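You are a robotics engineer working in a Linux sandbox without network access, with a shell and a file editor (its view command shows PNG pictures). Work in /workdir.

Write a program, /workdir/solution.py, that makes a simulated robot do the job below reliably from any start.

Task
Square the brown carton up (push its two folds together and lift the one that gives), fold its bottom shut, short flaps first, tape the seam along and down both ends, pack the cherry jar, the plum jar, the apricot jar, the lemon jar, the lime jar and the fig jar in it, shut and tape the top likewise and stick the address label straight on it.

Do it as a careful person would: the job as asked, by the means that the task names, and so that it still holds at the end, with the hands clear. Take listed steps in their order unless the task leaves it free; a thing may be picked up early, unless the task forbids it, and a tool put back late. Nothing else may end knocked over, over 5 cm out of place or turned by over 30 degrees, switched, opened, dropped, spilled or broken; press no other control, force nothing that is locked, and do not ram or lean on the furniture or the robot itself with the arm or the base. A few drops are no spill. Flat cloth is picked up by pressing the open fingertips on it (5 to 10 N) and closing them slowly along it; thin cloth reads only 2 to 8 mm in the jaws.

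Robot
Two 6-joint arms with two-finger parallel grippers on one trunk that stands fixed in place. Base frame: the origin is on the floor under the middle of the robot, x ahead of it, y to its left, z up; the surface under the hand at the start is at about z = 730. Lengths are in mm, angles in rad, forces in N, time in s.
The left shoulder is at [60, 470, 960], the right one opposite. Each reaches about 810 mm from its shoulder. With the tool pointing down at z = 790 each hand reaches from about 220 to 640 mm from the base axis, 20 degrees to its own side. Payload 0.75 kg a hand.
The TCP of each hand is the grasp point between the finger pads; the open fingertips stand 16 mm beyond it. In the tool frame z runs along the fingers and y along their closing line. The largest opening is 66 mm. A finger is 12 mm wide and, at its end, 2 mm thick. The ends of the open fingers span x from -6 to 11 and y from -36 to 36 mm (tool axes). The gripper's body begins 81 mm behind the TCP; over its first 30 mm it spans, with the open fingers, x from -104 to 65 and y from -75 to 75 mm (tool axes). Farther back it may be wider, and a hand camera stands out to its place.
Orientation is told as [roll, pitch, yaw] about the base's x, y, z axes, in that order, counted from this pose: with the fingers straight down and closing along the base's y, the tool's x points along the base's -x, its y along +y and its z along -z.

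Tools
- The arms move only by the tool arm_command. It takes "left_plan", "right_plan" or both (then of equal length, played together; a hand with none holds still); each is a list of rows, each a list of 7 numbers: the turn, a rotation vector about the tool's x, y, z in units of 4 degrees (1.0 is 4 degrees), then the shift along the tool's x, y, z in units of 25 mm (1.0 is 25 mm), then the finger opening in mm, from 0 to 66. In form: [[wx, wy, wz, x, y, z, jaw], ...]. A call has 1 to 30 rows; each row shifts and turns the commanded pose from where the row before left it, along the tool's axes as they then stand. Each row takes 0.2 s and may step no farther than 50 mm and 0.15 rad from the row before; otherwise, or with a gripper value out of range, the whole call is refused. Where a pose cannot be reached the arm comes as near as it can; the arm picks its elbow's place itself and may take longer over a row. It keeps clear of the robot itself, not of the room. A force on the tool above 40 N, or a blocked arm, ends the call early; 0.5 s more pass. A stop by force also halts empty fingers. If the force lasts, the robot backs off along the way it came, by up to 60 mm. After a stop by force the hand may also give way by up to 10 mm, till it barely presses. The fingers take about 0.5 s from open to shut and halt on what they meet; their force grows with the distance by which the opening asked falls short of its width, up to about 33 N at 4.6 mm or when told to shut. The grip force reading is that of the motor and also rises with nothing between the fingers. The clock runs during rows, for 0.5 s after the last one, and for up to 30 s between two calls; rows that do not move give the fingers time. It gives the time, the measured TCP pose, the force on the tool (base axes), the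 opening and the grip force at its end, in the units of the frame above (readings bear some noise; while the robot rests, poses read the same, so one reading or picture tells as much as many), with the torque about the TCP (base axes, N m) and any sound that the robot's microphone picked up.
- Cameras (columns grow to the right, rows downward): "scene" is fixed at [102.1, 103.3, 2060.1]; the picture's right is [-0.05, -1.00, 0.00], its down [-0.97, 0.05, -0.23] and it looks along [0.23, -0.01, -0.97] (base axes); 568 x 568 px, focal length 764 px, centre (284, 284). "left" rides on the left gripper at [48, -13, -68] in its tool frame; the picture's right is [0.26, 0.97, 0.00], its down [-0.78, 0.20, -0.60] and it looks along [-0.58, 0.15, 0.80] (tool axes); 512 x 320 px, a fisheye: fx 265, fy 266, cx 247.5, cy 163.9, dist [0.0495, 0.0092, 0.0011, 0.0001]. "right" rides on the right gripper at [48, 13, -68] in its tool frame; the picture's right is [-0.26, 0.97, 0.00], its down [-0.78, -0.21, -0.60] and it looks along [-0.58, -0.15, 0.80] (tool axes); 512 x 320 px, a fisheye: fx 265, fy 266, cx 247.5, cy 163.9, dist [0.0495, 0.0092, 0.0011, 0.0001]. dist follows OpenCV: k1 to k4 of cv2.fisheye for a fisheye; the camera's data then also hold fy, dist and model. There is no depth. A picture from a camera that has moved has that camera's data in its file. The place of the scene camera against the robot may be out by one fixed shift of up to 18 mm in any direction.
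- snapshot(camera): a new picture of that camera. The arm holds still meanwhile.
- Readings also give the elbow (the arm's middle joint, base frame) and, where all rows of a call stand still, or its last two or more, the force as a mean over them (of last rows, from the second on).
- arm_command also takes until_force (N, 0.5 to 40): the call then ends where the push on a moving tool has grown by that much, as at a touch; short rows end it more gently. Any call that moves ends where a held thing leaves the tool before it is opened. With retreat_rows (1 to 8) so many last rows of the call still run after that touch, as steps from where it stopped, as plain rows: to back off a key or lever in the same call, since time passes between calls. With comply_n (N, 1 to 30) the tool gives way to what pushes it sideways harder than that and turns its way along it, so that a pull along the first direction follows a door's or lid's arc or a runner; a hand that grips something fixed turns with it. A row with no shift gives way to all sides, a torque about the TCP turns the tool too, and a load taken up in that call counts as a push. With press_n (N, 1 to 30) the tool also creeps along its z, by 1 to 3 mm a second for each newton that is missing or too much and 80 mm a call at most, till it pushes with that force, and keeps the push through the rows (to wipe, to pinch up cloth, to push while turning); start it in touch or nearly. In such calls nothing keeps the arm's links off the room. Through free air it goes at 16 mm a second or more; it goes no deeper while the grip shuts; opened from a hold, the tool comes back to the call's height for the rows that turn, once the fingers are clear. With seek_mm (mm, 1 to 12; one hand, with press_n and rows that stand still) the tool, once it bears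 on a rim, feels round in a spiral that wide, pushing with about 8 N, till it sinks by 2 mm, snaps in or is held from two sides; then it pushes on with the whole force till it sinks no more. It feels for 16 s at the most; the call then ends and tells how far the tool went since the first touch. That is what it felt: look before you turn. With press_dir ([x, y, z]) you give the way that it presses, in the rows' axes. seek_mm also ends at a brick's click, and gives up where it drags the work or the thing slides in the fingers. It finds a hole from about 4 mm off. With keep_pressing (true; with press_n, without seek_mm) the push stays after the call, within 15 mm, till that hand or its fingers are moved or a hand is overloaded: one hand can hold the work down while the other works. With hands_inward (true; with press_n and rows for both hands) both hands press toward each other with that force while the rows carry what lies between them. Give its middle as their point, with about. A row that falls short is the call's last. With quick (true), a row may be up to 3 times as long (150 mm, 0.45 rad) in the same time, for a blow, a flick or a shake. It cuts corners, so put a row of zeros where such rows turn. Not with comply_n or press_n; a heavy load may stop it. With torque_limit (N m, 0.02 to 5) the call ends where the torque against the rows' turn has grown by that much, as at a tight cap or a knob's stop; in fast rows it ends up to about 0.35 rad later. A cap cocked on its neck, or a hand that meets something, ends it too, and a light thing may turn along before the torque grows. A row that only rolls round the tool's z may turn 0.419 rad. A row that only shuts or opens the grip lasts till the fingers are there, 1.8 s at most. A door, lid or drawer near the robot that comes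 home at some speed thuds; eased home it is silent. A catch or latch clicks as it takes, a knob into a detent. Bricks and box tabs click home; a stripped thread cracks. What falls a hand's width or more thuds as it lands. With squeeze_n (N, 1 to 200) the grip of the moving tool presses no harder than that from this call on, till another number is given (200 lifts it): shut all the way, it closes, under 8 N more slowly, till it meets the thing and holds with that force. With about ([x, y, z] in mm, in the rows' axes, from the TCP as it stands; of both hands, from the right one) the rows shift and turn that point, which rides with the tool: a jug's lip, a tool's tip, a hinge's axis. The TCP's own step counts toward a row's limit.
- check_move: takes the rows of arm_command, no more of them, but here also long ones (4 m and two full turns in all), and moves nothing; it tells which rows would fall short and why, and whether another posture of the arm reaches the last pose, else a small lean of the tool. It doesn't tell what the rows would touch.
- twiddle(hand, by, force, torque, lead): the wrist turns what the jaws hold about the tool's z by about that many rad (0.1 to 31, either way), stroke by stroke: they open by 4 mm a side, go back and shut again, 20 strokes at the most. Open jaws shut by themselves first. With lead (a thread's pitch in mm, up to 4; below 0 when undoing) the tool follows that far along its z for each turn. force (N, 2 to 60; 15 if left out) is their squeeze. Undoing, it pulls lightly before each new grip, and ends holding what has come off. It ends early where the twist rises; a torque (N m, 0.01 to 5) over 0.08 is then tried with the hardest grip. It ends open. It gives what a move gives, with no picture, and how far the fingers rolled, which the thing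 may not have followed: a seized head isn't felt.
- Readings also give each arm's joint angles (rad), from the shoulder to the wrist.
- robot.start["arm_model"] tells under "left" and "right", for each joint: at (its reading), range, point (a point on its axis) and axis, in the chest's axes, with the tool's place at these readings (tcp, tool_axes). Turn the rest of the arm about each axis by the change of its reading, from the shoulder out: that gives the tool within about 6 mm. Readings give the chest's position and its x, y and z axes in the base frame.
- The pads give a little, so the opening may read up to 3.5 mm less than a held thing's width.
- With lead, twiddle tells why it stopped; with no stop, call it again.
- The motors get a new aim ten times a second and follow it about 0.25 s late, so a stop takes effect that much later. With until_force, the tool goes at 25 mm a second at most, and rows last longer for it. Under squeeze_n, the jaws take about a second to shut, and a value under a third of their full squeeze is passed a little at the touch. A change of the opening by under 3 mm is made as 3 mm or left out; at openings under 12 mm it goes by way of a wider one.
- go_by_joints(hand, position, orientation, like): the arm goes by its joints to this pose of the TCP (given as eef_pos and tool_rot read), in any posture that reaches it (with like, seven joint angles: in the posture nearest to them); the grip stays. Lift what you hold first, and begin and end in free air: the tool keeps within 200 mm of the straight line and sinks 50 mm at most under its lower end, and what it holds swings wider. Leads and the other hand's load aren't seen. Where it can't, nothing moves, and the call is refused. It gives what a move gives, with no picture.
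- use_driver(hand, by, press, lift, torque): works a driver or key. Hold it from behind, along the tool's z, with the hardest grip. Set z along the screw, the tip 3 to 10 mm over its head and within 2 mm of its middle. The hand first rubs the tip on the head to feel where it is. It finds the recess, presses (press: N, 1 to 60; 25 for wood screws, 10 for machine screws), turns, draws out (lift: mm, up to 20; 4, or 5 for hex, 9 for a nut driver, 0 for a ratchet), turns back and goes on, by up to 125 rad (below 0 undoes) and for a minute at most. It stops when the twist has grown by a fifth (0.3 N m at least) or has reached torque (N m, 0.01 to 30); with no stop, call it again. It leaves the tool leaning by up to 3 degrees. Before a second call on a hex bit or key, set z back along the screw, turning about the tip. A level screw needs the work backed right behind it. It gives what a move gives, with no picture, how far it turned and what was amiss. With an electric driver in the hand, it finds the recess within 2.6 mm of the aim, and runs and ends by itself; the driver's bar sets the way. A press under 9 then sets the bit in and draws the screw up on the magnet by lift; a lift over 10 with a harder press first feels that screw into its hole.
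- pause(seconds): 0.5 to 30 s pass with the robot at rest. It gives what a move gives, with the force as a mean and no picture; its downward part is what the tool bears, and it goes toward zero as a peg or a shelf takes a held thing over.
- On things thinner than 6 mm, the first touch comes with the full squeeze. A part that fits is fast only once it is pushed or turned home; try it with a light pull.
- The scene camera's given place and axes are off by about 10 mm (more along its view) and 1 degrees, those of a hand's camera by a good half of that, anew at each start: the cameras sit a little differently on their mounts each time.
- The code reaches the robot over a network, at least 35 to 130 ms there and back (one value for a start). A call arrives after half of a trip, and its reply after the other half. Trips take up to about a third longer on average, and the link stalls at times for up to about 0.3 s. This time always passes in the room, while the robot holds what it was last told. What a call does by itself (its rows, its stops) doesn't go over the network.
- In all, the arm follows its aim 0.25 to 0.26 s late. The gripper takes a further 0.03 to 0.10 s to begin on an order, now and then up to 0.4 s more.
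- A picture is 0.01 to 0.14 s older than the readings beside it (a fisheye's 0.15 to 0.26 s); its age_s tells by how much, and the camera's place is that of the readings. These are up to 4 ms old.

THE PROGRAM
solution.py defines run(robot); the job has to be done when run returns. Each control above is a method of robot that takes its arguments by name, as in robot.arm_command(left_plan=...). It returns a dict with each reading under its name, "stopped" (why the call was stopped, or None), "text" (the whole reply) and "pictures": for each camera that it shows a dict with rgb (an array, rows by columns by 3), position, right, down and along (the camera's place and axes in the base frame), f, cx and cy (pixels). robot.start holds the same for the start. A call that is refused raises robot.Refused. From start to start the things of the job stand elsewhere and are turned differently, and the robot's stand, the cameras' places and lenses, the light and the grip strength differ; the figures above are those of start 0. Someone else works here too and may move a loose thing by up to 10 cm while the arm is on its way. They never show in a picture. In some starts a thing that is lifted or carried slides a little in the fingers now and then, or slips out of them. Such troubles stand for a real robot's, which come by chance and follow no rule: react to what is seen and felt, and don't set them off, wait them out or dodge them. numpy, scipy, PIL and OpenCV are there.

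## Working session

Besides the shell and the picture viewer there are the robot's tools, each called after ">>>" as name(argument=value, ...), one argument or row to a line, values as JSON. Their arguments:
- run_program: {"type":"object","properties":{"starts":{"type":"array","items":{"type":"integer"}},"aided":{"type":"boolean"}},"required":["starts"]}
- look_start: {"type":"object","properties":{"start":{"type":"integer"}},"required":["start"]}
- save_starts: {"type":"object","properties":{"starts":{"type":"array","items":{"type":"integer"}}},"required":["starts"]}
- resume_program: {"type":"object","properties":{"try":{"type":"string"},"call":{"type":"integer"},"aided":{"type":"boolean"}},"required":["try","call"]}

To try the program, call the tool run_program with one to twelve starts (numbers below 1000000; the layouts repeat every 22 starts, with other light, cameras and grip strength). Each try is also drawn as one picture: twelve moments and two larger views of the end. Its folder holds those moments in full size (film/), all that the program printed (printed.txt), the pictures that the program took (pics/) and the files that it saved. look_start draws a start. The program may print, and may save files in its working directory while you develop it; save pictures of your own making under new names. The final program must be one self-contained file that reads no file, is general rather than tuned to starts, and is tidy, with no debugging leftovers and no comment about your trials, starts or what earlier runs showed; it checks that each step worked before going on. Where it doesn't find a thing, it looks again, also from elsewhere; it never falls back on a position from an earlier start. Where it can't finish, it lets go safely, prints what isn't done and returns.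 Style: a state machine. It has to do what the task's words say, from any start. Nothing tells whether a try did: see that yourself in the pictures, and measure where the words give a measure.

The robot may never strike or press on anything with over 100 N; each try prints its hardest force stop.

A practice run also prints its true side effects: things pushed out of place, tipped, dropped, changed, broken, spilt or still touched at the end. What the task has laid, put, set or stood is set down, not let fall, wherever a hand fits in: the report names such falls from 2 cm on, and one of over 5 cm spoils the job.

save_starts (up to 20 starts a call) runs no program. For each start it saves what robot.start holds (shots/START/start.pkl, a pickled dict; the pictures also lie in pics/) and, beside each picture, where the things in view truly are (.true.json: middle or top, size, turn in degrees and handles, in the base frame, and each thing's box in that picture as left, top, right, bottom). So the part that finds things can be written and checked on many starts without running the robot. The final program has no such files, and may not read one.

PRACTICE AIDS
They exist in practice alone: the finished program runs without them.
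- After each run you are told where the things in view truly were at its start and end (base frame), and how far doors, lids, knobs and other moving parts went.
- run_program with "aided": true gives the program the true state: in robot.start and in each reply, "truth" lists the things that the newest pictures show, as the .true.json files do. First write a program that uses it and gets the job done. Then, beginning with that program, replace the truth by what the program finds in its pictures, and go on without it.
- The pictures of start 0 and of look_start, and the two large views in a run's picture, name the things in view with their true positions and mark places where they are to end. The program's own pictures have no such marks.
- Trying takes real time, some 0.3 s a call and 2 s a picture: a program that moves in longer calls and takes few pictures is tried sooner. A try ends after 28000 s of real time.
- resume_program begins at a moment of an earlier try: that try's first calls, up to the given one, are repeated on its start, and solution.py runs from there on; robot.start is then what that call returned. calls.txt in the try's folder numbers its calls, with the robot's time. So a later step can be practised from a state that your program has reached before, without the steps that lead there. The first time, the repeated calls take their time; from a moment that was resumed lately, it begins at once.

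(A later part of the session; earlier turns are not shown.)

View /workdir/v/a.png

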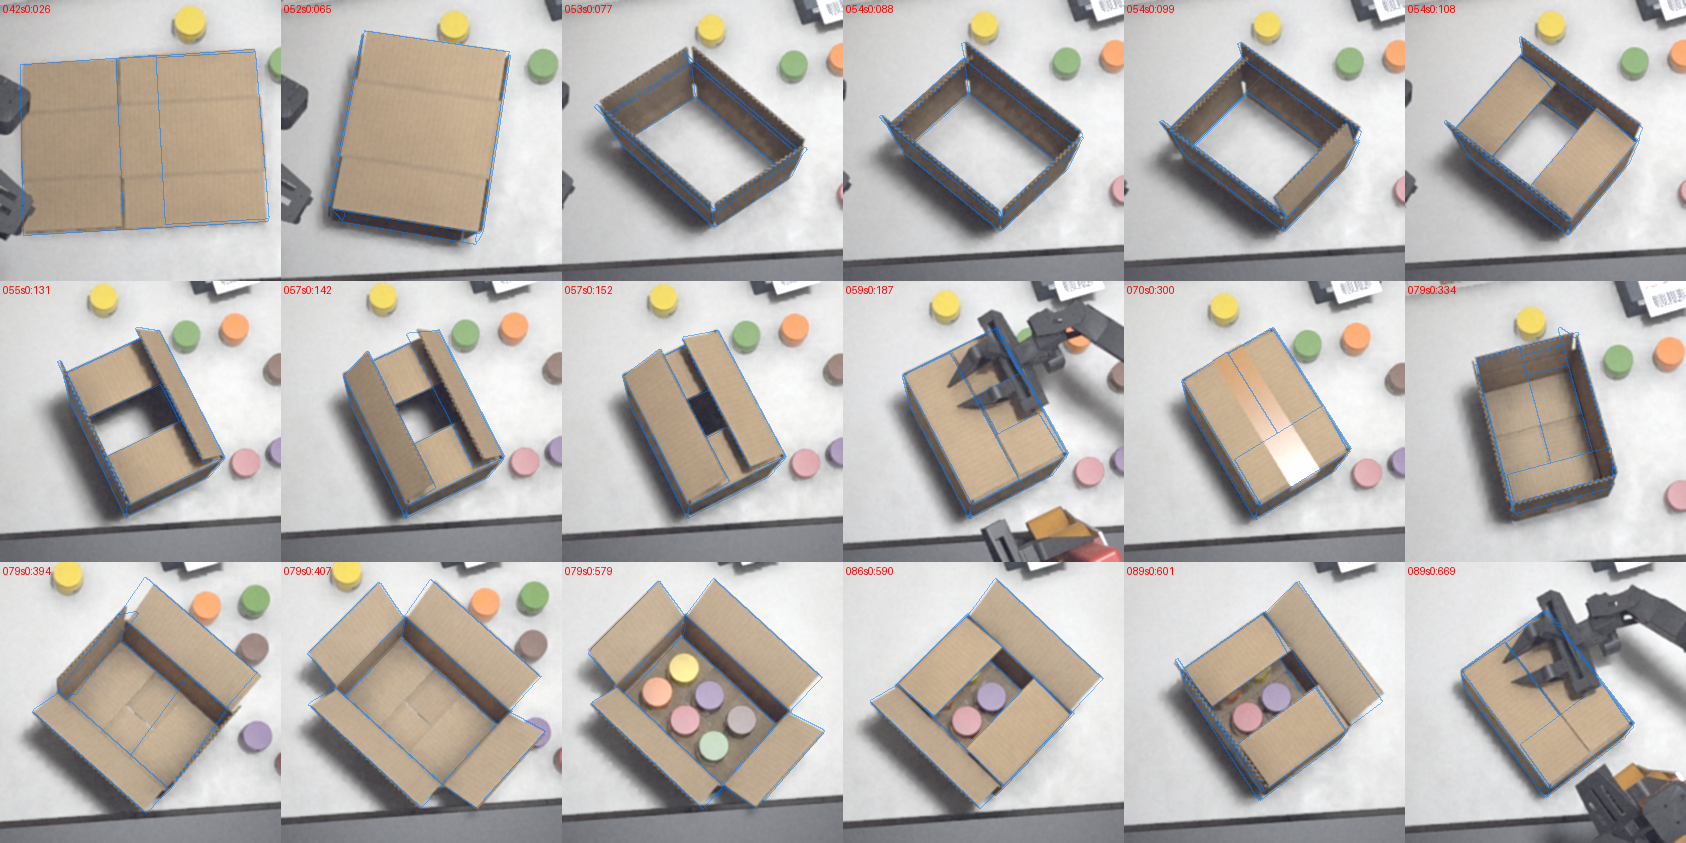

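```bash
cd /workdir && wc -l src/*.py dev/*.py && cat src/a_core.py
```

```text
   476 src/a_core.py
   183 src/b_jars.py
    57 src/c_fit.py
   162 src/c_travel.py
   102 src/d_carton.py
    32 src/e_gun.py
    71 src/e_label.py
   735 src/f_job.py
    71 dev/box.py
    45 dev/calfit.py
     7 dev/crop.py
    23 dev/dbg.py
    45 dev/design.py
    39 dev/dry.py
    14 dev/dry_stubs.py
    20 dev/e1.py
    29 dev/e10.py
    16 dev/e11.py
    16 dev/e12.py
    31 dev/e13.py
    25 dev/e14.py
    15 dev/e15.py
    13 dev/e16.py
    22 dev/e17.py
    17 dev/e18.py
    26 dev/e19.py
    19 dev/e2.py
    30 dev/e20.py
    33 dev/e21.py
    25 dev/e22.py
    16 dev/e23.py
    21 dev/e24.py
    22 dev/e25.py
    23 dev/e26.py
    19 dev/e3.py
    11 dev/e4.py
    18 dev/e5.py
    18 dev/e6.py
    16 dev/e7.py
     6 dev/e8.py
    24 dev/e9.py
    24 dev/env.py
    10 dev/f1.py
    26 dev/f2.py
    14 dev/fric.py
    11 dev/g1.py
    36 dev/g2.py
    13 dev/g3.py
    17 dev/g4.py
    16 dev/g5.py
    18 dev/g6.py
     7 dev/g7.py
     8 dev/g8.py
    29 dev/gun.py
   135 dev/harness.py
    21 dev/layouts.py
   179 dev/lib.py
    12 dev/mk.py
    27 dev/q1.py
     6 dev/q2.py
    25 dev/s1.py
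    22 dev/s2.py
    15 dev/s3.py
    14 dev/s4.py
    11 dev/s5.py
    12 dev/s6.py
     9 dev/s7.py
    17 dev/s8.py
    10 dev/s9.py
    37 dev/scan.py
    15 dev/sheet.py
    15 dev/stiff.py
     5 dev/t_a.py
    15 dev/t_cal.py
    11 dev/t_cal2.py
    15 dev/t_fing.py
    16 dev/t_fit.py
    22 dev/t_flip.py
     8 dev/t_gun.py
    11 dev/t_gun2.py
     8 dev/t_label.py
    21 dev/t_lids.py
    21 dev/t_mod.py
    49 dev/t_pack.py
    13 dev/t_plan.py
    25 dev/tools.py
    15 dev/x1.py
    16 dev/x2.py
    18 dev/x3.py
    18 dev/x4.py
     4 dev/x5.py
    22 dev/x6.py
     8 dev/x7.py
     5 dev/x8.py
  3750 total
"""Set up a flat carton, tape its bottom, pack six jars, tape its top and label it.

Lengths are in mm and in the base frame; poses are 4 x 4 matrices.
"""
import math
from functools import cached_property

import cv2
import numpy as np
from scipy.optimize import least_squares

# ---------------------------------------------------------------- geometry

TABLE = 730.0
X, Y, Z = np.eye(3)
DOWN = np.diag([-1.0, 1.0, -1.0])
SIDE = {'left': 1.0, 'right': -1.0}
NO_PUSH = np.zeros(3)


def vec(*values):
    return np.array(values, float)


def unit(v):
    return np.asarray(v, float) / np.linalg.norm(v)


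def cross(a, b):
    return vec(a[1] * b[2] - a[2] * b[1], a[2] * b[0] - a[0] * b[2], a[0] * b[1] - a[1] * b[0])


def sin(deg):
    return math.sin(math.radians(deg))


def cos(deg):
    return math.cos(math.radians(deg))


def wrap(deg, period=360.0):
    return (deg + period / 2) % period - period / 2


def heading(v):
    return math.degrees(math.atan2(v[1], v[0]))


def level(deg):
    return vec(cos(deg), sin(deg), 0)


def spin(w):
    """The rotation matrix of a rotation vector."""
    return cv2.Rodrigues(np.array(w, float))[0]


def turn(axis, deg):
    return spin(unit(axis) * math.radians(deg))


def rotvec(R):
    w = vec(R[2, 1] - R[1, 2], R[0, 2] - R[2, 0], R[1, 0] - R[0, 1]) / 2
    s, c = np.linalg.norm(w), (np.trace(R) - 1) / 2
    if s < 1e-6:
        return w if c > 0 else cv2.Rodrigues(np.array(R))[0].ravel()
    return w * math.atan2(s, c) / s


def pose(p, R=np.eye(3)):
    T = np.eye(4)
    T[:3, :3], T[:3, 3] = R, p
    return T


def inv(T):
    return pose(-T[:3, :3].T @ T[:3, 3], T[:3, :3].T)


def apply(T, p):
    return np.asarray(p, float) @ T[:3, :3].T + T[:3, 3]


def shifted(T, d):
    return pose(T[:3, 3] + d, T[:3, :3])


def backed(T, mm):
    """The tool pose drawn back along its fingers."""
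    return shifted(T, -mm * T[:3, 2])


def about(p, axis, deg):
    R = turn(axis, deg)
    return pose(np.asarray(p) - R @ p, R)


def aim(z, y):
    """Tool axes with the fingers along z, closing as nearly as may be along y."""
    z = unit(z)
    y = unit(np.asarray(y, float) - z * np.dot(y, z))
    return np.column_stack([cross(y, z), y, z])


def leaning(d, deg):
    """The direction that leans from straight down toward the level direction d."""
    return unit(d) * sin(deg) - Z * cos(deg)


def tip(p, R):
    """The tool pose that has its fingertips at p."""
    return pose(np.asarray(p, float) - 16 * R[:, 2], R)


def blend(A, B, t):
    return pose(A[:3, 3] + t * (B[:3, 3] - A[:3, 3]), A[:3, :3] @ spin(t * rotvec(A[:3, :3].T @ B[:3, :3])))


def apart(A, B):
    """Distance and angle (degrees) between two poses."""
    return np.linalg.norm(A[:3, 3] - B[:3, 3]), math.degrees(np.linalg.norm(rotvec(A[:3, :3].T @ B[:3, :3])))


def steps(A, B, mm, deg):
    distance, angle = apart(A, B)
    return max(1, math.ceil(max(distance / mm, angle / deg) - 1e-6))


def between(A, B, n):
    return [blend(A, B, (i + 1) / n) for i in range(n)]


class Trouble(Exception):
    """A step did not work out."""


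# ---------------------------------------------------------------- kinematics

RANGE = np.array([[-3.054, 3.054], [-1.815, 1.221], [0.35, 3.106], [-3.054, 3.054], [-1.832, 2.199], [-3.054, 3.054]])
UPPER_ARM, FOREARM, HAND, ELBOW_BEND = 305.94, 300.0, 200.0, 0.1974
PLAY = np.radians([0.22, 1.05, 0.52, 0.17, 0.26, 0.24])  # friction lets a joint trail its aim by this much
SAG = np.radians([0, 0.3, 0.1, 0, 0, 0])
STIFFNESS = vec(200, 185, 400, 65, 250, 30)  # N m / rad


def shoulder(side):
    return vec(60, 470 * SIDE[side], 960)


def roll_z(a):
    c, s = math.cos(a), math.sin(a)
    return np.array([[c, -s, 0], [s, c, 0], [0, 0, 1]])


def pitch_y(a):
    c, s = math.cos(a), math.sin(a)
    return np.array([[c, 0, s], [0, 1, 0], [-s, 0, c]])


def chain(side, q):
    """The tool pose, and a point and the direction of each joint's axis."""
    s, base = -SIDE[side], shoulder(side)
    waist = roll_z(s * q[0])
    elbow = base + waist @ pitch_y(q[1] + ELBOW_BEND)[:, 2] * UPPER_ARM
    fore = waist @ pitch_y(q[1] + q[2]) @ roll_z(s * q[3])
    wrist = elbow + fore[:, 2] * FOREARM
    R = fore @ pitch_y(q[4]) @ roll_z(s * q[5])
    axes = [s * Z, waist[:, 1], waist[:, 1], s * fore[:, 2], fore[:, 1], s * R[:, 2]]
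    return pose(wrist + R[:, 2] * HAND, R), np.array([base, base, elbow, wrist, wrist, wrist]), np.array(axes)


def forward(side, q):
    return chain(side, q)[0]


def jacobian(side, q):
    """How the TCP shifts (m) and turns with each joint."""
    T, points, axes = chain(side, q)
    return np.vstack([np.cross(axes, T[:3, 3] - points).T / 1000, axes.T])


def postures(side, T):
    """The two sets of joint angles that give the pose; none if it is too far."""
    s = -SIDE[side]
    w = T[:3, 3] - HAND * T[:3, 2] - shoulder(side)
    d = np.linalg.norm(w)
    if not 20 < d < UPPER_ARM + FOREARM - 0.01:
        return []
    waist = math.atan2(w[1], w[0])
    lift = math.atan2(math.hypot(w[0], w[1]), w[2]) - math.acos((UPPER_ARM ** 2 + d ** 2 - FOREARM ** 2) / (2 * UPPER_ARM * d))
    bend = math.pi - math.acos((UPPER_ARM ** 2 + FOREARM ** 2 - d ** 2) / (2 * UPPER_ARM * FOREARM))
    M = (roll_z(waist) @ pitch_y(lift + bend)).T @ T[:3, :3]
    return [vec(s * waist, lift - ELBOW_BEND, bend + ELBOW_BEND, s * math.atan2(k * M[1, 2], k * M[0, 2]),
                k * math.acos(min(1, max(-1, M[2, 2]))), s * math.atan2(k * M[2, 1], -k * M[2, 0])) for k in (1, -1)]


def nearest_posture(side, T, q):
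    options = postures(side, T)
    for option in options:
        option[[3, 5]] += 2 * math.pi * np.round((q - option)[[3, 5]] / (2 * math.pi))
    return min(options, key=lambda option: np.abs(option - q).sum(), default=None)


def wrist_bend(a, b):
    """On the step between two postures: the least bend of the wrist, and how much the hand swings about it."""
    first, last = (q[4] * vec(math.cos(q[3]), math.sin(q[3])) for q in (a, b))
    swing = last - first
    return np.linalg.norm(first + swing * np.clip(-first @ swing / (swing @ swing + 1e-12), 0, 1)), np.linalg.norm(swing)


def hasty(a, b):
    """Whether the step between two postures is too long for one row; a nearly straight wrist needs very short ones."""
    bend, swing = wrist_bend(a, b)
    return np.abs(a - b).max() > 0.3 or bend < 0.13 and swing > 0.015


def margin(side, q):
    """Room (rad) to the joints' ends and, in like measure, before the left elbow swings out to the room's wall."""
    if q is None:
        return -1.0
    outward = -math.sin(q[0]) * math.sin(q[1] + ELBOW_BEND) * UPPER_ARM if side == 'left' and q[0] > 0 else 0
    return min(np.min(q - RANGE[:, 0]), np.min(RANGE[:, 1] - q), (60 - outward) / 100)


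# ---------------------------------------------------------------- pictures

def _mount(position, right, down):
    z = unit(cross(right, down))
    return pose(position, aim(z, down))


MOUNT = {'left': _mount([47.6, -12.6, -67.3], [0.26, 0.97, 0], [-0.78, 0.2, -0.6]),
         'right': _mount([47.6, 12.6, -68.9], [-0.26, 0.97, 0], [-0.78, -0.21, -0.6])}


def viewpoint(side, target, direction, distance, right):
    """The tool pose from which the hand's camera looks at the target."""
    z = unit(direction)
    return pose(np.asarray(target) - distance * z, aim(z, cross(z, right))) @ inv(MOUNT[side])


class Picture:
    def __init__(self, camera, data):
        self.camera, self.rgb = camera, np.ascontiguousarray(data['rgb'], np.uint8)
        self.fisheye = data.get('model') == 'fisheye'
        self.T = self.told = pose(data['position'], aim(data['along'], data['down']))
        self.focal, self.centre = vec(data['f'], data.get('fy', data['f'])), vec(data['cx'], data['cy'])
        self.dist = np.asarray(data.get('dist', [0] * 4), float)

    def bend(self, angle):
        k, a2 = self.dist, angle * angle
        return angle * (1 + a2 * (k[0] + a2 * (k[1] + a2 * (k[2] + a2 * k[3]))))

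    def project(self, points, T=None):
        T = self.T if T is None else T
        p = (np.asarray(points, float) - T[:3, 3]) @ T[:3, :3]
        if not self.fisheye:
            return self.centre + self.focal * p[..., :2] / np.maximum(p[..., 2:], 1.0)
        r = np.maximum(np.hypot(p[..., 0], p[..., 1]), 1e-9)
        return self.centre + self.focal * p[..., :2] * (self.bend(np.arctan2(r, p[..., 2])) / r)[..., None]

    def ray(self, pixels):
        m = (np.asarray(pixels, float) - self.centre) / self.focal
        depth = np.ones(m.shape[:-1])
        if self.fisheye:
            r = np.maximum(np.hypot(m[..., 0], m[..., 1]), 1e-9)
            angle = r
            for _ in range(8):
                angle = angle * r / self.bend(angle)
            m, depth = m * (np.sin(angle) / r)[..., None], np.cos(angle)
        d = np.concatenate([m, depth[..., None]], -1)
        return d / np.linalg.norm(d, axis=-1, keepdims=True) @ self.T[:3, :3].T

    def on_level(self, pixels, z):
        d, origin = self.ray(pixels), self.T[:3, 3]
        return origin + d * ((z - origin[2]) / d[..., 2])[..., None]

    def shows(self, pixels, border=2):
        return np.all((pixels >= border) & (pixels <= np.array(self.rgb.shape[1::-1]) - 1 - border), axis=-1)

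    def sample(self, pixels, image=None):
        """The picture's values at a two-dimensional array of pixel places."""
        pixels = pixels.astype(np.float32)
        return cv2.remap(self.rgb if image is None else image, pixels[..., 0], pixels[..., 1], cv2.INTER_LINEAR,
                         borderMode=cv2.BORDER_REPLICATE)


# ---------------------------------------------------------------- the arms

class Arm:
    """What is known of one arm. Its angles are the true ones: the readings plus an offset."""

    def __init__(self, side, reading):
        self.side, self.offset, self.mount = side, np.zeros(6), np.eye(4)
        self.jaw, self.bearing = reading[side + '_finger_gap'], np.zeros(3)
        self.read(reading)
        self.restart()

    def read(self, reading):
        roll, pitch, yaw = reading[self.side + '_tool_rot']
        self.told = pose(reading[self.side + '_eef_pos'], roll_z(yaw) @ pitch_y(pitch) @ spin(X * roll) @ DOWN)
        self.angles = np.delete(reading[self.side + '_joint angles'], 2)
        self.gap, self.force = reading[self.side + '_finger_gap'], vec(*reading[self.side + '_force'])

    def restart(self):
        """Take the present pose as the commanded one."""
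        self.sent, self.goal = self.told, self.q
        self.way, self.trim, self.push = np.zeros(6), np.zeros(6), np.zeros(3)

    @property
    def q(self):
        return self.angles + self.offset

    @property
    def at(self):
        return self.corrected(self.told, self.angles)

    @property
    def aimed(self):
        return forward(self.side, self.goal)

    def corrected(self, told, angles):
        return told @ inv(forward(self.side, angles)) @ forward(self.side, angles + self.offset)

    def follow_wrist(self):
        """A wrist that came near straight may have gone on bent the other way."""
        if np.abs(self.goal - self.q).max() > 1.5:
            self.goal, self.trim = nearest_posture(self.side, self.aimed, self.q), np.zeros(6)

    def note_way(self, change):
        self.way = np.clip(self.way + change / np.maximum(0.004, PLAY / 4), -1, 1)

    def command_for(self, q, push):
        """The pose to send so that the joints come to q and the tool's bearing point pushes with that force."""
        self.note_way(q - self.goal)
        self.goal = q
        lever = forward(self.side, q)[:3, :3] @ self.bearing / 1000
        strain = jacobian(self.side, q).T @ np.append(push, cross(lever, push)) / STIFFNESS
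        return forward(self.side, q - self.offset + self.trim + PLAY * self.way - SAG + strain)


class Rig:
    """Moves the two arms to true poses, and takes pictures with true camera places."""

    def __init__(self, robot):
        self.robot, self.reading = robot, robot.start
        self.arms = {side: Arm(side, robot.start) for side in SIDE}
        self.scene_shift = np.eye(4)
        self.heard, self.still = set(), True

    def __getitem__(self, side):
        return self.arms[side]

    def call(self, name, **arguments):
        try:
            self.reading = getattr(self.robot, name)(**arguments)
        except self.robot.Refused as refusal:
            raise Trouble(f'{name} was refused: {refusal}') from refusal
        self.still = name == 'pause' or self.still and name == 'snapshot'
        if 'left_eef_pos' in self.reading:
            for arm in self.arms.values():
                arm.read(self.reading)
        self.heard |= {sound for sound in ('rip', 'snap', 'thud') for line in self.reading['text'].split('\n')
                       if line.startswith('heard') and sound in line}
        return self.reading

    def picture(self, camera):
        if not self.still and camera != 'scene':
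            self.call('pause', seconds=0.5)
        picture = Picture(camera, self.call('snapshot', camera=camera)['pictures'][camera])
        picture.angles = None if camera == 'scene' else self[camera].angles
        picture.hand = None if camera == 'scene' else self[camera].told
        self.place(picture)
        return picture

    def place(self, picture):
        if picture.camera == 'scene':
            picture.T = picture.told @ self.scene_shift
        else:
            arm = self[picture.camera]
            picture.T = forward(arm.side, picture.angles + arm.offset) @ MOUNT[arm.side] @ arm.mount

    def move(self, mm=40.0, deg=7.0, jaw=None, push=None, hold=0, **paths):
        """Take one hand or both in straight lines through poses, at mm and deg a row at the most."""
        paths = {side: [path] if isinstance(path, np.ndarray) else list(path) for side, path in paths.items()}
        legs = max(map(len, paths.values()))
        poses = {side: [self[side].aimed] for side in paths}
        for leg in range(legs):
            ends = {side: path[min(leg, len(path) - 1)] for side, path in paths.items()}
            n = max(steps(poses[side][-1], ends[side], mm, deg) for side in paths)
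            for side in paths:
                poses[side] += between(poses[side][-1], ends[side], n)
        tracks, row = {side: [self[side].goal] for side in paths}, 1
        while row < len(poses[side]):
            ahead = {side: nearest_posture(side, poses[side][row], tracks[side][-1]) for side in paths}
            for side, q in ahead.items():
                if q is None or margin(side, q - self[side].offset) < 0.02:
                    raise Trouble(f'the {side} hand cannot reach {np.round(poses[side][row][:3, 3])}')
            if any(hasty(tracks[side][-1], q) and steps(*poses[side][row - 1:row + 1], 1, 0.3) > 1 for side, q in ahead.items()):
                for P in poses.values():
                    P.insert(row, blend(P[row - 1], P[row], 0.5))
                continue
            tracks, row = {side: tracks[side] + [q] for side, q in ahead.items()}, row + 1
        self.play({side: track[1:] for side, track in tracks.items()}, jaw, push, hold)

    def play(self, tracks, jaw=None, push=None, hold=0):
        """Send equally long lists of postures; the push changes evenly on the way."""
        poses = {side: [self[side].sent] for side in tracks}
        pushes = {side: (self[side].push, self.pick(push, side, self[side].push)) for side in tracks}
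        count = len(next(iter(tracks.values())))
        for i in range(count):
            ends = {side: self[side].command_for(tracks[side][i], old + (new - old) * (i + 1) / count)
                    for side, (old, new) in pushes.items()}
            n = max(steps(poses[side][-1], ends[side], 49, 8.5) for side in tracks)
            for side in tracks:
                poses[side] += between(poses[side][-1], ends[side], n)
        rows = {}
        for side, P in poses.items():
            arm = self[side]
            arm.sent, arm.push, arm.jaw = P[-1], pushes[side][1], self.pick(jaw, side, arm.jaw)
            shifts = [inv(A) @ B for A, B in zip(P, P[1:])] + [np.eye(4)] * hold
            rows[side] = [[*(np.degrees(rotvec(D[:3, :3])) / 4).tolist(), *(D[:3, 3] / 25).tolist(), float(arm.jaw)] for D in shifts]
        for first in range(0, len(next(iter(rows.values()))), 30):
            reply = self.call('arm_command', **{side + '_plan': plan[first:first + 30] for side, plan in rows.items()})
            if reply['stopped'] or 'short by' in reply['text']:
                for side in tracks:
                    self[side].restart()
                raise Trouble(f"a move was cut short: {reply['stopped'] or 'out of reach'}")
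        for side in tracks:
            self[side].follow_wrist()

    @staticmethod
    def pick(value, side, default):
        value = value.get(side) if isinstance(value, dict) else value
        return default if value is None else value

    def grip(self, side, jaw, hold=0):
        self.play({side: [self[side].goal]}, jaw, None, hold)

    def settle(self, *sides, within=1.5):
        """In free air, trim the commands till the hands are where they are meant to be."""
        for _ in range(3):
            off = [side for side in sides if apart(self[side].at, self[side].aimed)[0] > within]
            if not off:
                return
            for side in off:
                arm = self[side]
                wanted, now = arm.aimed, arm.at
                miss = np.append((wanted - now)[:3, 3] / 1000, rotvec(wanted[:3, :3] @ now[:3, :3].T))
                error = np.clip(np.linalg.lstsq(jacobian(side, arm.goal), miss, rcond=0.03)[0], -0.05, 0.05)
                error[np.abs(error) < 0.0015] = 0
                arm.trim = arm.trim + error
                arm.way = np.where(error == 0, arm.way, np.sign(error))
            self.play({side: [self[side].goal] for side in off})

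    def touch_down(self, *sides, reach=7):
        """Creep on downward, in steps, till each hand sinks no more. Gives how far below its present aim each one rests."""
        start, met = {side: self[side].aimed[2, 3] for side in sides}, {}
        for _ in range(reach):
            before = {side: self[side].at[2, 3] for side in sides if side not in met}
            self.move(**{side: shifted(self[side].aimed, -3 * Z) for side in before}, hold=1)
            for side, height in before.items():
                now = self[side].at[2, 3]
                if height - now < 1.2 and now - self[side].aimed[2, 3] > 2:
                    met[side] = start[side] - now
            if len(met) == len(sides):
                return [met[side] for side in sides]
        raise Trouble('nothing was felt under the hand')

    def go_by_joints(self, side, q):
        arm = self[side]
        T = forward(side, q - arm.offset)
        R = T[:3, :3] @ DOWN
        self.call('go_by_joints', hand=side, position=T[:3, 3].tolist(), like=np.insert(q - arm.offset, 2, 0).tolist(),
                  orientation=[math.atan2(R[2, 1], R[2, 2]), -math.asin(np.clip(R[2, 0], -1, 1)), math.atan2(R[1, 0], R[0, 0])])
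        arm.restart()
```

```bash
cd /workdir && cat src/b_jars.py src/c_fit.py src/d_carton.py
```

```text
# ---------------------------------------------------------------- finding the jars

JARS = ('cherry', 'plum', 'apricot', 'lemon', 'lime', 'fig')
LID_COLOURS = {'cherry': (0.72, 0.13, 0.16), 'plum': (0.40, 0.20, 0.55), 'apricot': (0.95, 0.48, 0.14),
               'lemon': (0.92, 0.78, 0.16), 'lime': (0.30, 0.58, 0.20), 'fig': (0.40, 0.25, 0.19)}
JAR_RADIUS, LID_RADIUS, JAR_HEIGHT = 24.0, 23.0, 46.0
LID_LEVEL = TABLE + JAR_HEIGHT


def balanced(picture):
    """The picture with the table's colour made 1, 1, 1."""
    if not hasattr(picture, 'white'):
        rgb = picture.rgb[::4, ::4].reshape(-1, 3).astype(float) + 1
        pale = rgb[rgb.min(1) > 0.72 * rgb.max(1)]
        pale = pale if len(pale) > 100 else rgb
        picture.white = np.median(pale[pale.sum(1) >= np.percentile(pale.sum(1), 70)], axis=0)
    return (picture.rgb / picture.white).astype(np.float32)


def plan_view(picture, low, high, z, step):
    """The picture as it lies on a level: its colours, where it shows anything, and the points."""
    xs, ys = np.meshgrid(np.arange(low[0], high[0], step), np.arange(low[1], high[1], step), indexing='ij')
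    points = np.stack([xs, ys, np.full(xs.shape, z)], -1)
    pixels = picture.project(points)
    sight = points - picture.T[:3, 3]
    steep = -sight[..., 2] > 0.42 * np.linalg.norm(sight, axis=-1)
    return picture.sample(pixels, balanced(picture)), picture.shows(pixels) & steep, points


def lid_candidates(picture, low, high, z):
    """Places where an even, coloured disc of a lid's size stands out from all that is round it."""
    step = 2.0
    colours, shown, points = plan_view(picture, low, high, z, step)
    image = np.log(cv2.GaussianBlur(colours, (0, 0), 0.8) + 0.08)
    disc = cv2.circle(np.zeros((19, 19), np.float32), (9, 9), 9, 1.0, -1)
    disc /= disc.sum()
    mean = cv2.filter2D(image, -1, disc)
    spread = np.sqrt(np.maximum(cv2.filter2D(image * image, -1, disc) - mean * mean, 0).sum(-1))
    contrast = [np.linalg.norm(np.roll(image, np.round(14 * level(a)[:2]).astype(int), (0, 1)) - mean, axis=-1)
                for a in range(0, 360, 20)]
    score = np.percentile(contrast, 15, axis=0) / (spread + 0.04) * shown * (np.ptp(mean, axis=-1) > 0.06)
    peaks = (score == cv2.dilate(score, np.ones((15, 15), np.uint8))) & (score > 1.0)
    return points[peaks][np.argsort(-score[peaks])[:14]]


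def trace_lid(picture, centre):
    """Fit the lid's rim near a guess. Gives its middle and its colour, or None."""
    image = balanced(picture)
    angles = np.radians(np.arange(0, 360, 9))
    ways = np.stack([np.cos(angles), np.sin(angles), 0 * angles], -1)
    terms = np.stack([np.cos(angles), np.sin(angles), 1 + 0 * angles, np.cos(2 * angles), np.sin(2 * angles)], -1)
    radii = np.arange(12, 34, 0.5)
    for _ in range(3):
        pixels = picture.project(centre + ways[:, None] * radii[:, None])
        profile = picture.sample(pixels, image)
        colour = np.median(profile[:, :6].reshape(-1, 3), axis=0)
        change = np.linalg.norm(profile - colour, axis=-1) / np.linalg.norm(colour)
        slope = cv2.GaussianBlur(np.gradient(change, axis=1), (7, 1), 1.0)
        onset = radii[np.argmax(slope / (0.12 + change) * np.exp(-0.5 * ((radii - LID_RADIUS) / 7) ** 2), axis=1), None]
        slope = np.where(np.abs(radii - onset - 1) <= 3, slope, 0)
        peak = np.maximum(slope - 0.6 * slope.max(1, keepdims=True), 1e-9)
        rim = peak @ radii / peak.sum(1)
        seen = picture.shows(pixels[:, 24]) & (slope.max(1) > 0.006)
        weight = seen.astype(float)
        for _ in range(6):
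            normal = terms.T * weight @ terms + np.diag([0.01, 0.01, 0.01, 3, 3])
            fit = np.linalg.solve(normal, terms.T * weight @ rim)
            miss = rim - terms @ fit
            weight = seen / (1 + (miss / 0.8) ** 2)
        centre = centre + vec(fit[0], fit[1], 0)
    if np.mean(seen & (np.abs(miss) < 1.3)) > 0.72 and 19.5 < fit[2] < 26.5 and np.hypot(*fit[:2]) < 2:
        return centre, colour
    return None


def lid_misfit(colour, name):
    """How badly a colour fits that of a jar's lid, in any light and under any glare; under 1 it fits."""
    parts = np.column_stack([LID_COLOURS[name], np.ones(3)])
    light, glare = np.clip(np.linalg.lstsq(parts, colour, rcond=None)[0], (0.15, -0.05), (1.5, 0.75))
    miss = np.linalg.norm(parts @ (light, glare) - colour) / (np.ptp(colour) + 0.1) + 0.06 * abs(math.log(light))
    return miss / 0.27 if np.ptp(colour) > 0.04 else 9.0


def lid_name(colour):
    return min(JARS, key=lambda name: lid_misfit(colour, name))


def find_lids(picture, low=(170, -380), high=(760, 480), z=LID_LEVEL):
    """The lids that a picture shows, as (middle, colour)."""
    found = []
    for guess in lid_candidates(picture, low, high, z):
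        lid = trace_lid(picture, guess)
        if lid and lid_misfit(lid[1], lid_name(lid[1])) < 1 and all(np.linalg.norm(lid[0] - other) > 20 for other, _ in found):
            found.append(lid)
    return found


def bare_spots(picture):
    """Places on the table, at the level of a lid, where the picture shows room for a jar."""
    colours, shown, points = plan_view(picture, (190, -350), (700, 430), TABLE, 5.0)
    bare = shown & (colours.min(2) > 0.5) & (np.ptp(colours, axis=2) < 0.14)
    room = cv2.distanceTransform(np.pad(bare, 1).astype(np.uint8), cv2.DIST_L2, 5)[1:-1, 1:-1] * 5
    return points[::3, ::3][room[::3, ::3] > 44] + JAR_HEIGHT * Z


# ---------------------------------------------------------------- calibration

JOINT_DOUBT = np.radians([1.5, 0.5, 0.7, 4.0, 0.7, 5.0])
MOUNT_DOUBT = vec(5, 5, 12, 0.008, 0.008, 0.008)
SCENE_DOUBT = vec(14, 14, 24, 0.016, 0.016, 0.016)
FINGER_CORNERS = {'left': np.array([[8, -35, 16], [8, 32.5, 16]]), 'right': np.array([[8, -32.5, 16], [8, 35, 16]])}


def finger_corners(pictures):
    """The pixels of the open fingers' far corners. The fingers are what stays dark in all of a hand's pictures."""
    light = np.max([balanced(picture).max(2) for picture in pictures], axis=0)
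    light = cv2.resize(cv2.GaussianBlur(light, (0, 0), 0.7), None, fx=4, fy=4, interpolation=cv2.INTER_LINEAR)
    dark = cv2.morphologyEx((light < 0.6 * np.median(light[:600, 700:1300])).astype(np.uint8), cv2.MORPH_OPEN, np.ones((3, 3)))
    _, parts = cv2.connectedComponents(dark)
    corners = []
    for root, outward in ((parts[720:, 40:360], vec(0.6, -0.8)), (parts[720:, 1680:2000], vec(-0.6, -0.8))):
        if not root.any():
            raise Trouble('the fingers do not show in the hand camera')
        pixels = (np.argwhere(parts == np.bincount(root[root > 0]).argmax())[:, ::-1] + 0.5) / 4 - 0.5
        reach = pixels @ outward
        corners.append(pixels[reach > reach.max() - 1.5].mean(0))
    return np.array(corners)


def adjust(rig, sightings, corners, jars, noise):
    """Fit the joints' offsets, the cameras' mounts and the jars' places to (picture, jar, pixel) sightings."""
    names = list(jars)
    pictures = list(dict.fromkeys(picture for picture, _, _ in sightings))
    doubt = np.concatenate([JOINT_DOUBT, MOUNT_DOUBT] * 2 + [SCENE_DOUBT, np.full(2 * len(names), 60.0)])

    def misses(x):
        v = x * doubt
        for arm, part in zip(rig.arms.values(), v[:24].reshape(2, 12)):
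            arm.offset, arm.mount = part[:6], pose(part[6:9], spin(part[9:]))
        rig.scene_shift = pose(v[24:27], spin(v[27:30]))
        for picture in pictures:
            rig.place(picture)
        places = {name: jars[name] + (*shift, 0) for name, shift in zip(names, v[30:].reshape(-1, 2))}
        miss = [picture.project(places[name]) - pixel for picture, name, pixel in sightings]
        for picture, pixels in corners:
            side = picture.camera
            miss += list((picture.project(FINGER_CORNERS[side], MOUNT[side] @ rig[side].mount) - pixels) / 5)
        return np.array(miss), places

    def residuals(x, scale):
        miss = misses(x)[0] / scale
        size = np.linalg.norm(miss, axis=1, keepdims=True) + 1e-9
        return np.concatenate([(miss * np.sqrt(4 * np.log1p(size ** 2 / 4)) / size).ravel(), x])

    x = np.zeros(len(doubt))
    for scale in (8 * noise, 3 * noise, noise):
        x = least_squares(residuals, x, args=(scale,), max_nfev=15, ftol=1e-4).x
    miss, places = misses(x)
    return places, np.linalg.norm(miss, axis=1)


def calibrate(rig, pictures):
    """Learn the errors of both arms and of all cameras from the lids in many pictures. Gives the jars' places."""
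    seen = [(picture, lid_name(colour), middle) for picture in pictures for middle, colour in find_lids(picture)]
    jars = {name: np.median([middle for _, other, middle in seen if other == name], axis=0)
            for name in JARS if sum(other == name for _, other, _ in seen) >= 2}
    if len(jars) < 4:
        raise Trouble('too few jars in view to calibrate the arms')
    by_hand = [[picture for picture in pictures if picture.camera == side] for side in SIDE]
    corners = [(views[0], finger_corners(views)) for views in by_hand]
    jars, _ = adjust(rig, [(p, name, p.project(middle)) for p, name, middle in seen if name in jars], corners, jars, 1.0)
    for picture in pictures:
        rig.place(picture)
    lids = [(picture, name, trace_lid(picture, jars[name])) for picture in pictures for name in jars]
    sightings = [(picture, name, picture.project(lid[0])) for picture, name, lid in lids if lid]
    jars, miss = adjust(rig, sightings, corners, jars, 0.6)
    for side in SIDE:
        if sum(m < 1.5 and picture.camera == side for m, (picture, _, _) in zip(miss, sightings)) < 10:
            raise Trouble(f'too few sightings to calibrate the {side} arm')
    rig.miss = miss
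    return jars


# ---------------------------------------------------------------- fitting shapes to pictures

CORNERS = np.array([(a, b, c) for a in (-1, 1) for b in (-1, 1) for c in (-1, 1)], float)


class View:
    """The part of a picture round a point, as a pinhole camera with so many mm to a pixel there would see it."""

    def __init__(self, picture, centre, reach, scale):
        self.origin, self.half = picture.T[:3, 3], round(reach / scale)
        self.R, self.focal = aim(centre - self.origin, picture.T[:3, 1]), np.linalg.norm(centre - self.origin) / scale
        rays = np.stack(np.meshgrid(*[np.arange(-self.half, self.half + 1.0)] * 2, [self.focal]), -1)[:, :, 0]
        pixels = picture.project(self.origin + rays @ self.R.T)
        self.shown = picture.shows(pixels)
        self.colours = cv2.GaussianBlur(picture.sample(pixels, balanced(picture)), (0, 0), 0.8)
        light = np.sqrt(self.colours.mean(2)) * self.shown
        self.slopes = [np.minimum(np.abs(np.diff(light, axis=axis)) / scale, 0.04) / 0.04 - 0.15 for axis in (0, 1)]
        self.scale = scale

    def draw(self, solids):
        """An image that holds the number, from 1 on, of the last of the convex solids that covers each pixel."""
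        image = np.zeros(self.shown.shape, np.uint8)
        for number, points in enumerate(solids, 1):
            p = (points - self.origin) @ self.R
            pixels = 16 * (self.half + self.focal * p[:, :2] / np.maximum(p[:, 2:], 5))
            cv2.fillConvexPoly(image, cv2.convexHull(np.round(pixels).astype(np.int32)), number, shift=4)
        return image

    def edge_support(self, image):
        """How much of the drawing's outlines, in mm, lies on edges in the picture."""
        return (self.slopes[0][image[1:] != image[:-1]].sum() + self.slopes[1][image[:, 1:] != image[:, :-1]].sum()) * self.scale

    def likeness(self, tint, low, high):
        """From -1 to 1, how surely each pixel has a tint between the limits. Dark ones may be something in front."""
        sure = np.clip(np.minimum(tint - low, high - tint) / 0.06, -1, 1)
        return (np.maximum(sure, -np.clip(self.colours.mean(2) * 2.5 - 0.4, 0.15, 1)) * self.shown).astype(np.float32)

    @property
    def warmth(self):
        red, _, blue = np.moveaxis(self.colours, -1, 0)
        return (red - blue) / (red + blue + 0.03)


def climb(score, values, strides, sizes):
    """Search for the values with the best score, along each of the strides in turn and in ever shorter steps."""
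    best = score(values)
    for size in sizes:
        for stride in strides:
            for step in (size * stride, -size * stride):
                start = best
                while (trial := max((score(values + k * step), k) for k in (1, 2)))[0] > best:
                    best, values = trial[0], values + trial[1] * step
                if best > start:
                    break
    return values


# ---------------------------------------------------------------- the carton

LONG, SHORT, DEEP, FLAP, CARD = 210.0, 150.0, 112.0, 75.0, 3.0
SHORT_FLAPS, LONG_FLAPS = (0, 2), (1, 3)


class Lying:
    """The carton flat or on its side. Its frame is on the table under the lower long wall, x toward its top end."""

    parts, strides = (), np.diag([4.0, 4, 1.5, 3])

    def __init__(self, x, y, yaw, opening):
        self.values, self.opening = vec(x, y, yaw, opening), opening
        self.T = pose([x, y, TABLE], turn(Z, yaw))
        self.slope = vec(0, -cos(opening), sin(opening)) * SHORT
        self.middle = self.T @ pose(self.slope / 2)

    def changed(self, values):
        return Lying(*values)

    def plates(self):
        """The corners of each wall with its two flaps."""
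        along, slant = vec(DEEP / 2 + FLAP, 0, 0), turn(X, -self.opening)
        plates = [CORNERS * (along + (0, 105, 1.6)) + (lift + 1.6 * Z + 1.6 * unit(self.slope) * np.sign(lift[2])) for lift in (0 * Z, self.slope + 2 * Z)]
        plates += [(CORNERS * (along + (-4, 75, 1.6))) @ slant.T + self.slope / 2 + 3 * Z + side * (105 + 1.6 * sin(self.opening)) * Y for side in (1, -1)]
        return [apply(self.T, plate) for plate in plates]

    def block(self):
        return Block(self.middle, [DEEP / 2 + FLAP, (LONG + abs(self.slope[1])) / 2, self.slope[2] / 2 + 8])


class Standing:
    """The carton on one end. Its frame is in the middle of the upper rim, x along the long walls.

    The upper flaps are numbered from +x round to the left; their angles count inward from upright.
    """

    strides = np.vstack([np.diag([4.0, 4, 2, 2, 5, 5, 5, 5]), [0, 0, 2, -2, 0, 0, 0, 0]])

    def __init__(self, x, y, yaw, skew, *flaps, rim):
        self.values, self.yaw, self.skew, self.flaps, self.rim = vec(x, y, yaw, skew, *flaps), yaw, skew, vec(*flaps), rim
        self.T = pose([x, y, rim], turn(Z, yaw))
        self.u, self.v, self.middle = self.T[:3, :3].T[0], self.T[:3, :3].T[1], self.T[:3, 3]

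    def flap(self, i, angle=None):
        """A flap's frame: in the middle of its hinge, y out of its outer face and z toward its edge."""
        sign = 1 if i < 2 else -1
        if i in SHORT_FLAPS:
            place, outward = vec(sign * 106, 0, -4), sign * level(self.skew)
        else:
            place, outward = sign * 76 * level(90 + self.skew), sign * Y
        return self.T @ pose(place, aim(Z, outward) @ turn(X, self.flaps[i] if angle is None else angle))

    def changed(self, values):
        return Standing(*values, rim=self.rim)

    def plates(self):
        """The corners of the floor, if there is one yet, of each wall and of each upper flap."""
        height, shear = (self.rim - TABLE) / 2, np.array([X, level(90 + self.skew), Z])
        walls = [CORNERS * half + middle for sign in (1, -1) for half, middle in
                 (((1.6, 76, height - 2), (106.5 * sign, 0, -height - 2)), ((106, 1.6, height), (0, 76.5 * sign, -height)))]
        floor = [CORNERS * (105, 75, 1) - (2 * height - 5) * Z] * (height < 70)
        flaps = [apply(self.flap(i), CORNERS * ((73, 105)[i % 2], 1.6, FLAP / 2) + FLAP / 2 * Z) for i in range(4)]
        return [apply(self.T, plate @ shear) for plate in floor + walls] + flaps

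    def folded(self, angles):
        return Standing(*self.values[:4], *[angles.get(i, a) for i, a in enumerate(self.flaps)], rim=self.rim)

    def block(self):
        out = FLAP * np.sin(np.radians(np.clip(-self.flaps, 0, 90)))
        top = self.rim + FLAP * max(map(cos, self.flaps))
        return Block(shifted(self.T, ((top + TABLE) / 2 - self.rim) * Z),
                     [108 + out[::2].max(), 78 + out[1::2].max(), (top - TABLE) / 2])

    @cached_property
    def parts(self):
        """Blocks that cover the walls and the upper flaps closely."""
        body = Block(shifted(self.T, (TABLE - self.rim) / 2 * Z), [108, 78, (self.rim - TABLE) / 2])
        return [body] + [Block(self.flap(i) @ pose(FLAP / 2 * Z), [(SHORT, LONG)[i % 2] / 2, 2, FLAP / 2]) for i in range(4)]


def fit_carton(picture, guess):
    """The carton that best fits the brown shape and its edges near a guess, and the share of the two that agrees."""
    carton = guess
    for scale, sizes in ((3.0, (4, 2, 1)), (1.4, (1, 0.5, 0.5, 0.25, 0.12))):
        points = np.vstack(carton.plates())
        view = View(picture, points.mean(0), np.linalg.norm(points - points.mean(0), axis=1).max() + 30 * scale - 30, scale)
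        brown = view.likeness(view.warmth, 0.15, 0.62)

        def drawing(shape):
            return view.draw(sorted(shape.plates(), key=lambda plate: -np.linalg.norm(plate.mean(0) - view.origin)))

        def score(values):
            image, doubt = drawing(guess.changed(values)), (values - guess.values) / np.abs(guess.strides).max(0)
            return brown[image > 0].sum() * scale ** 2 + 4 * view.edge_support(image) - 10 * np.abs(doubt).sum()

        carton = guess.changed(climb(score, carton.values, guess.strides, sizes))
    inside = drawing(carton) > 0
    rim = (cv2.dilate(inside.astype(np.uint8), np.ones((25, 25))) > 0) & ~inside
    return carton, 1 - (np.sum(inside & (brown < -0.5)) + np.sum(rim & (brown > 0.5))) / max(np.sum(inside & (brown > 0)), 1)
```

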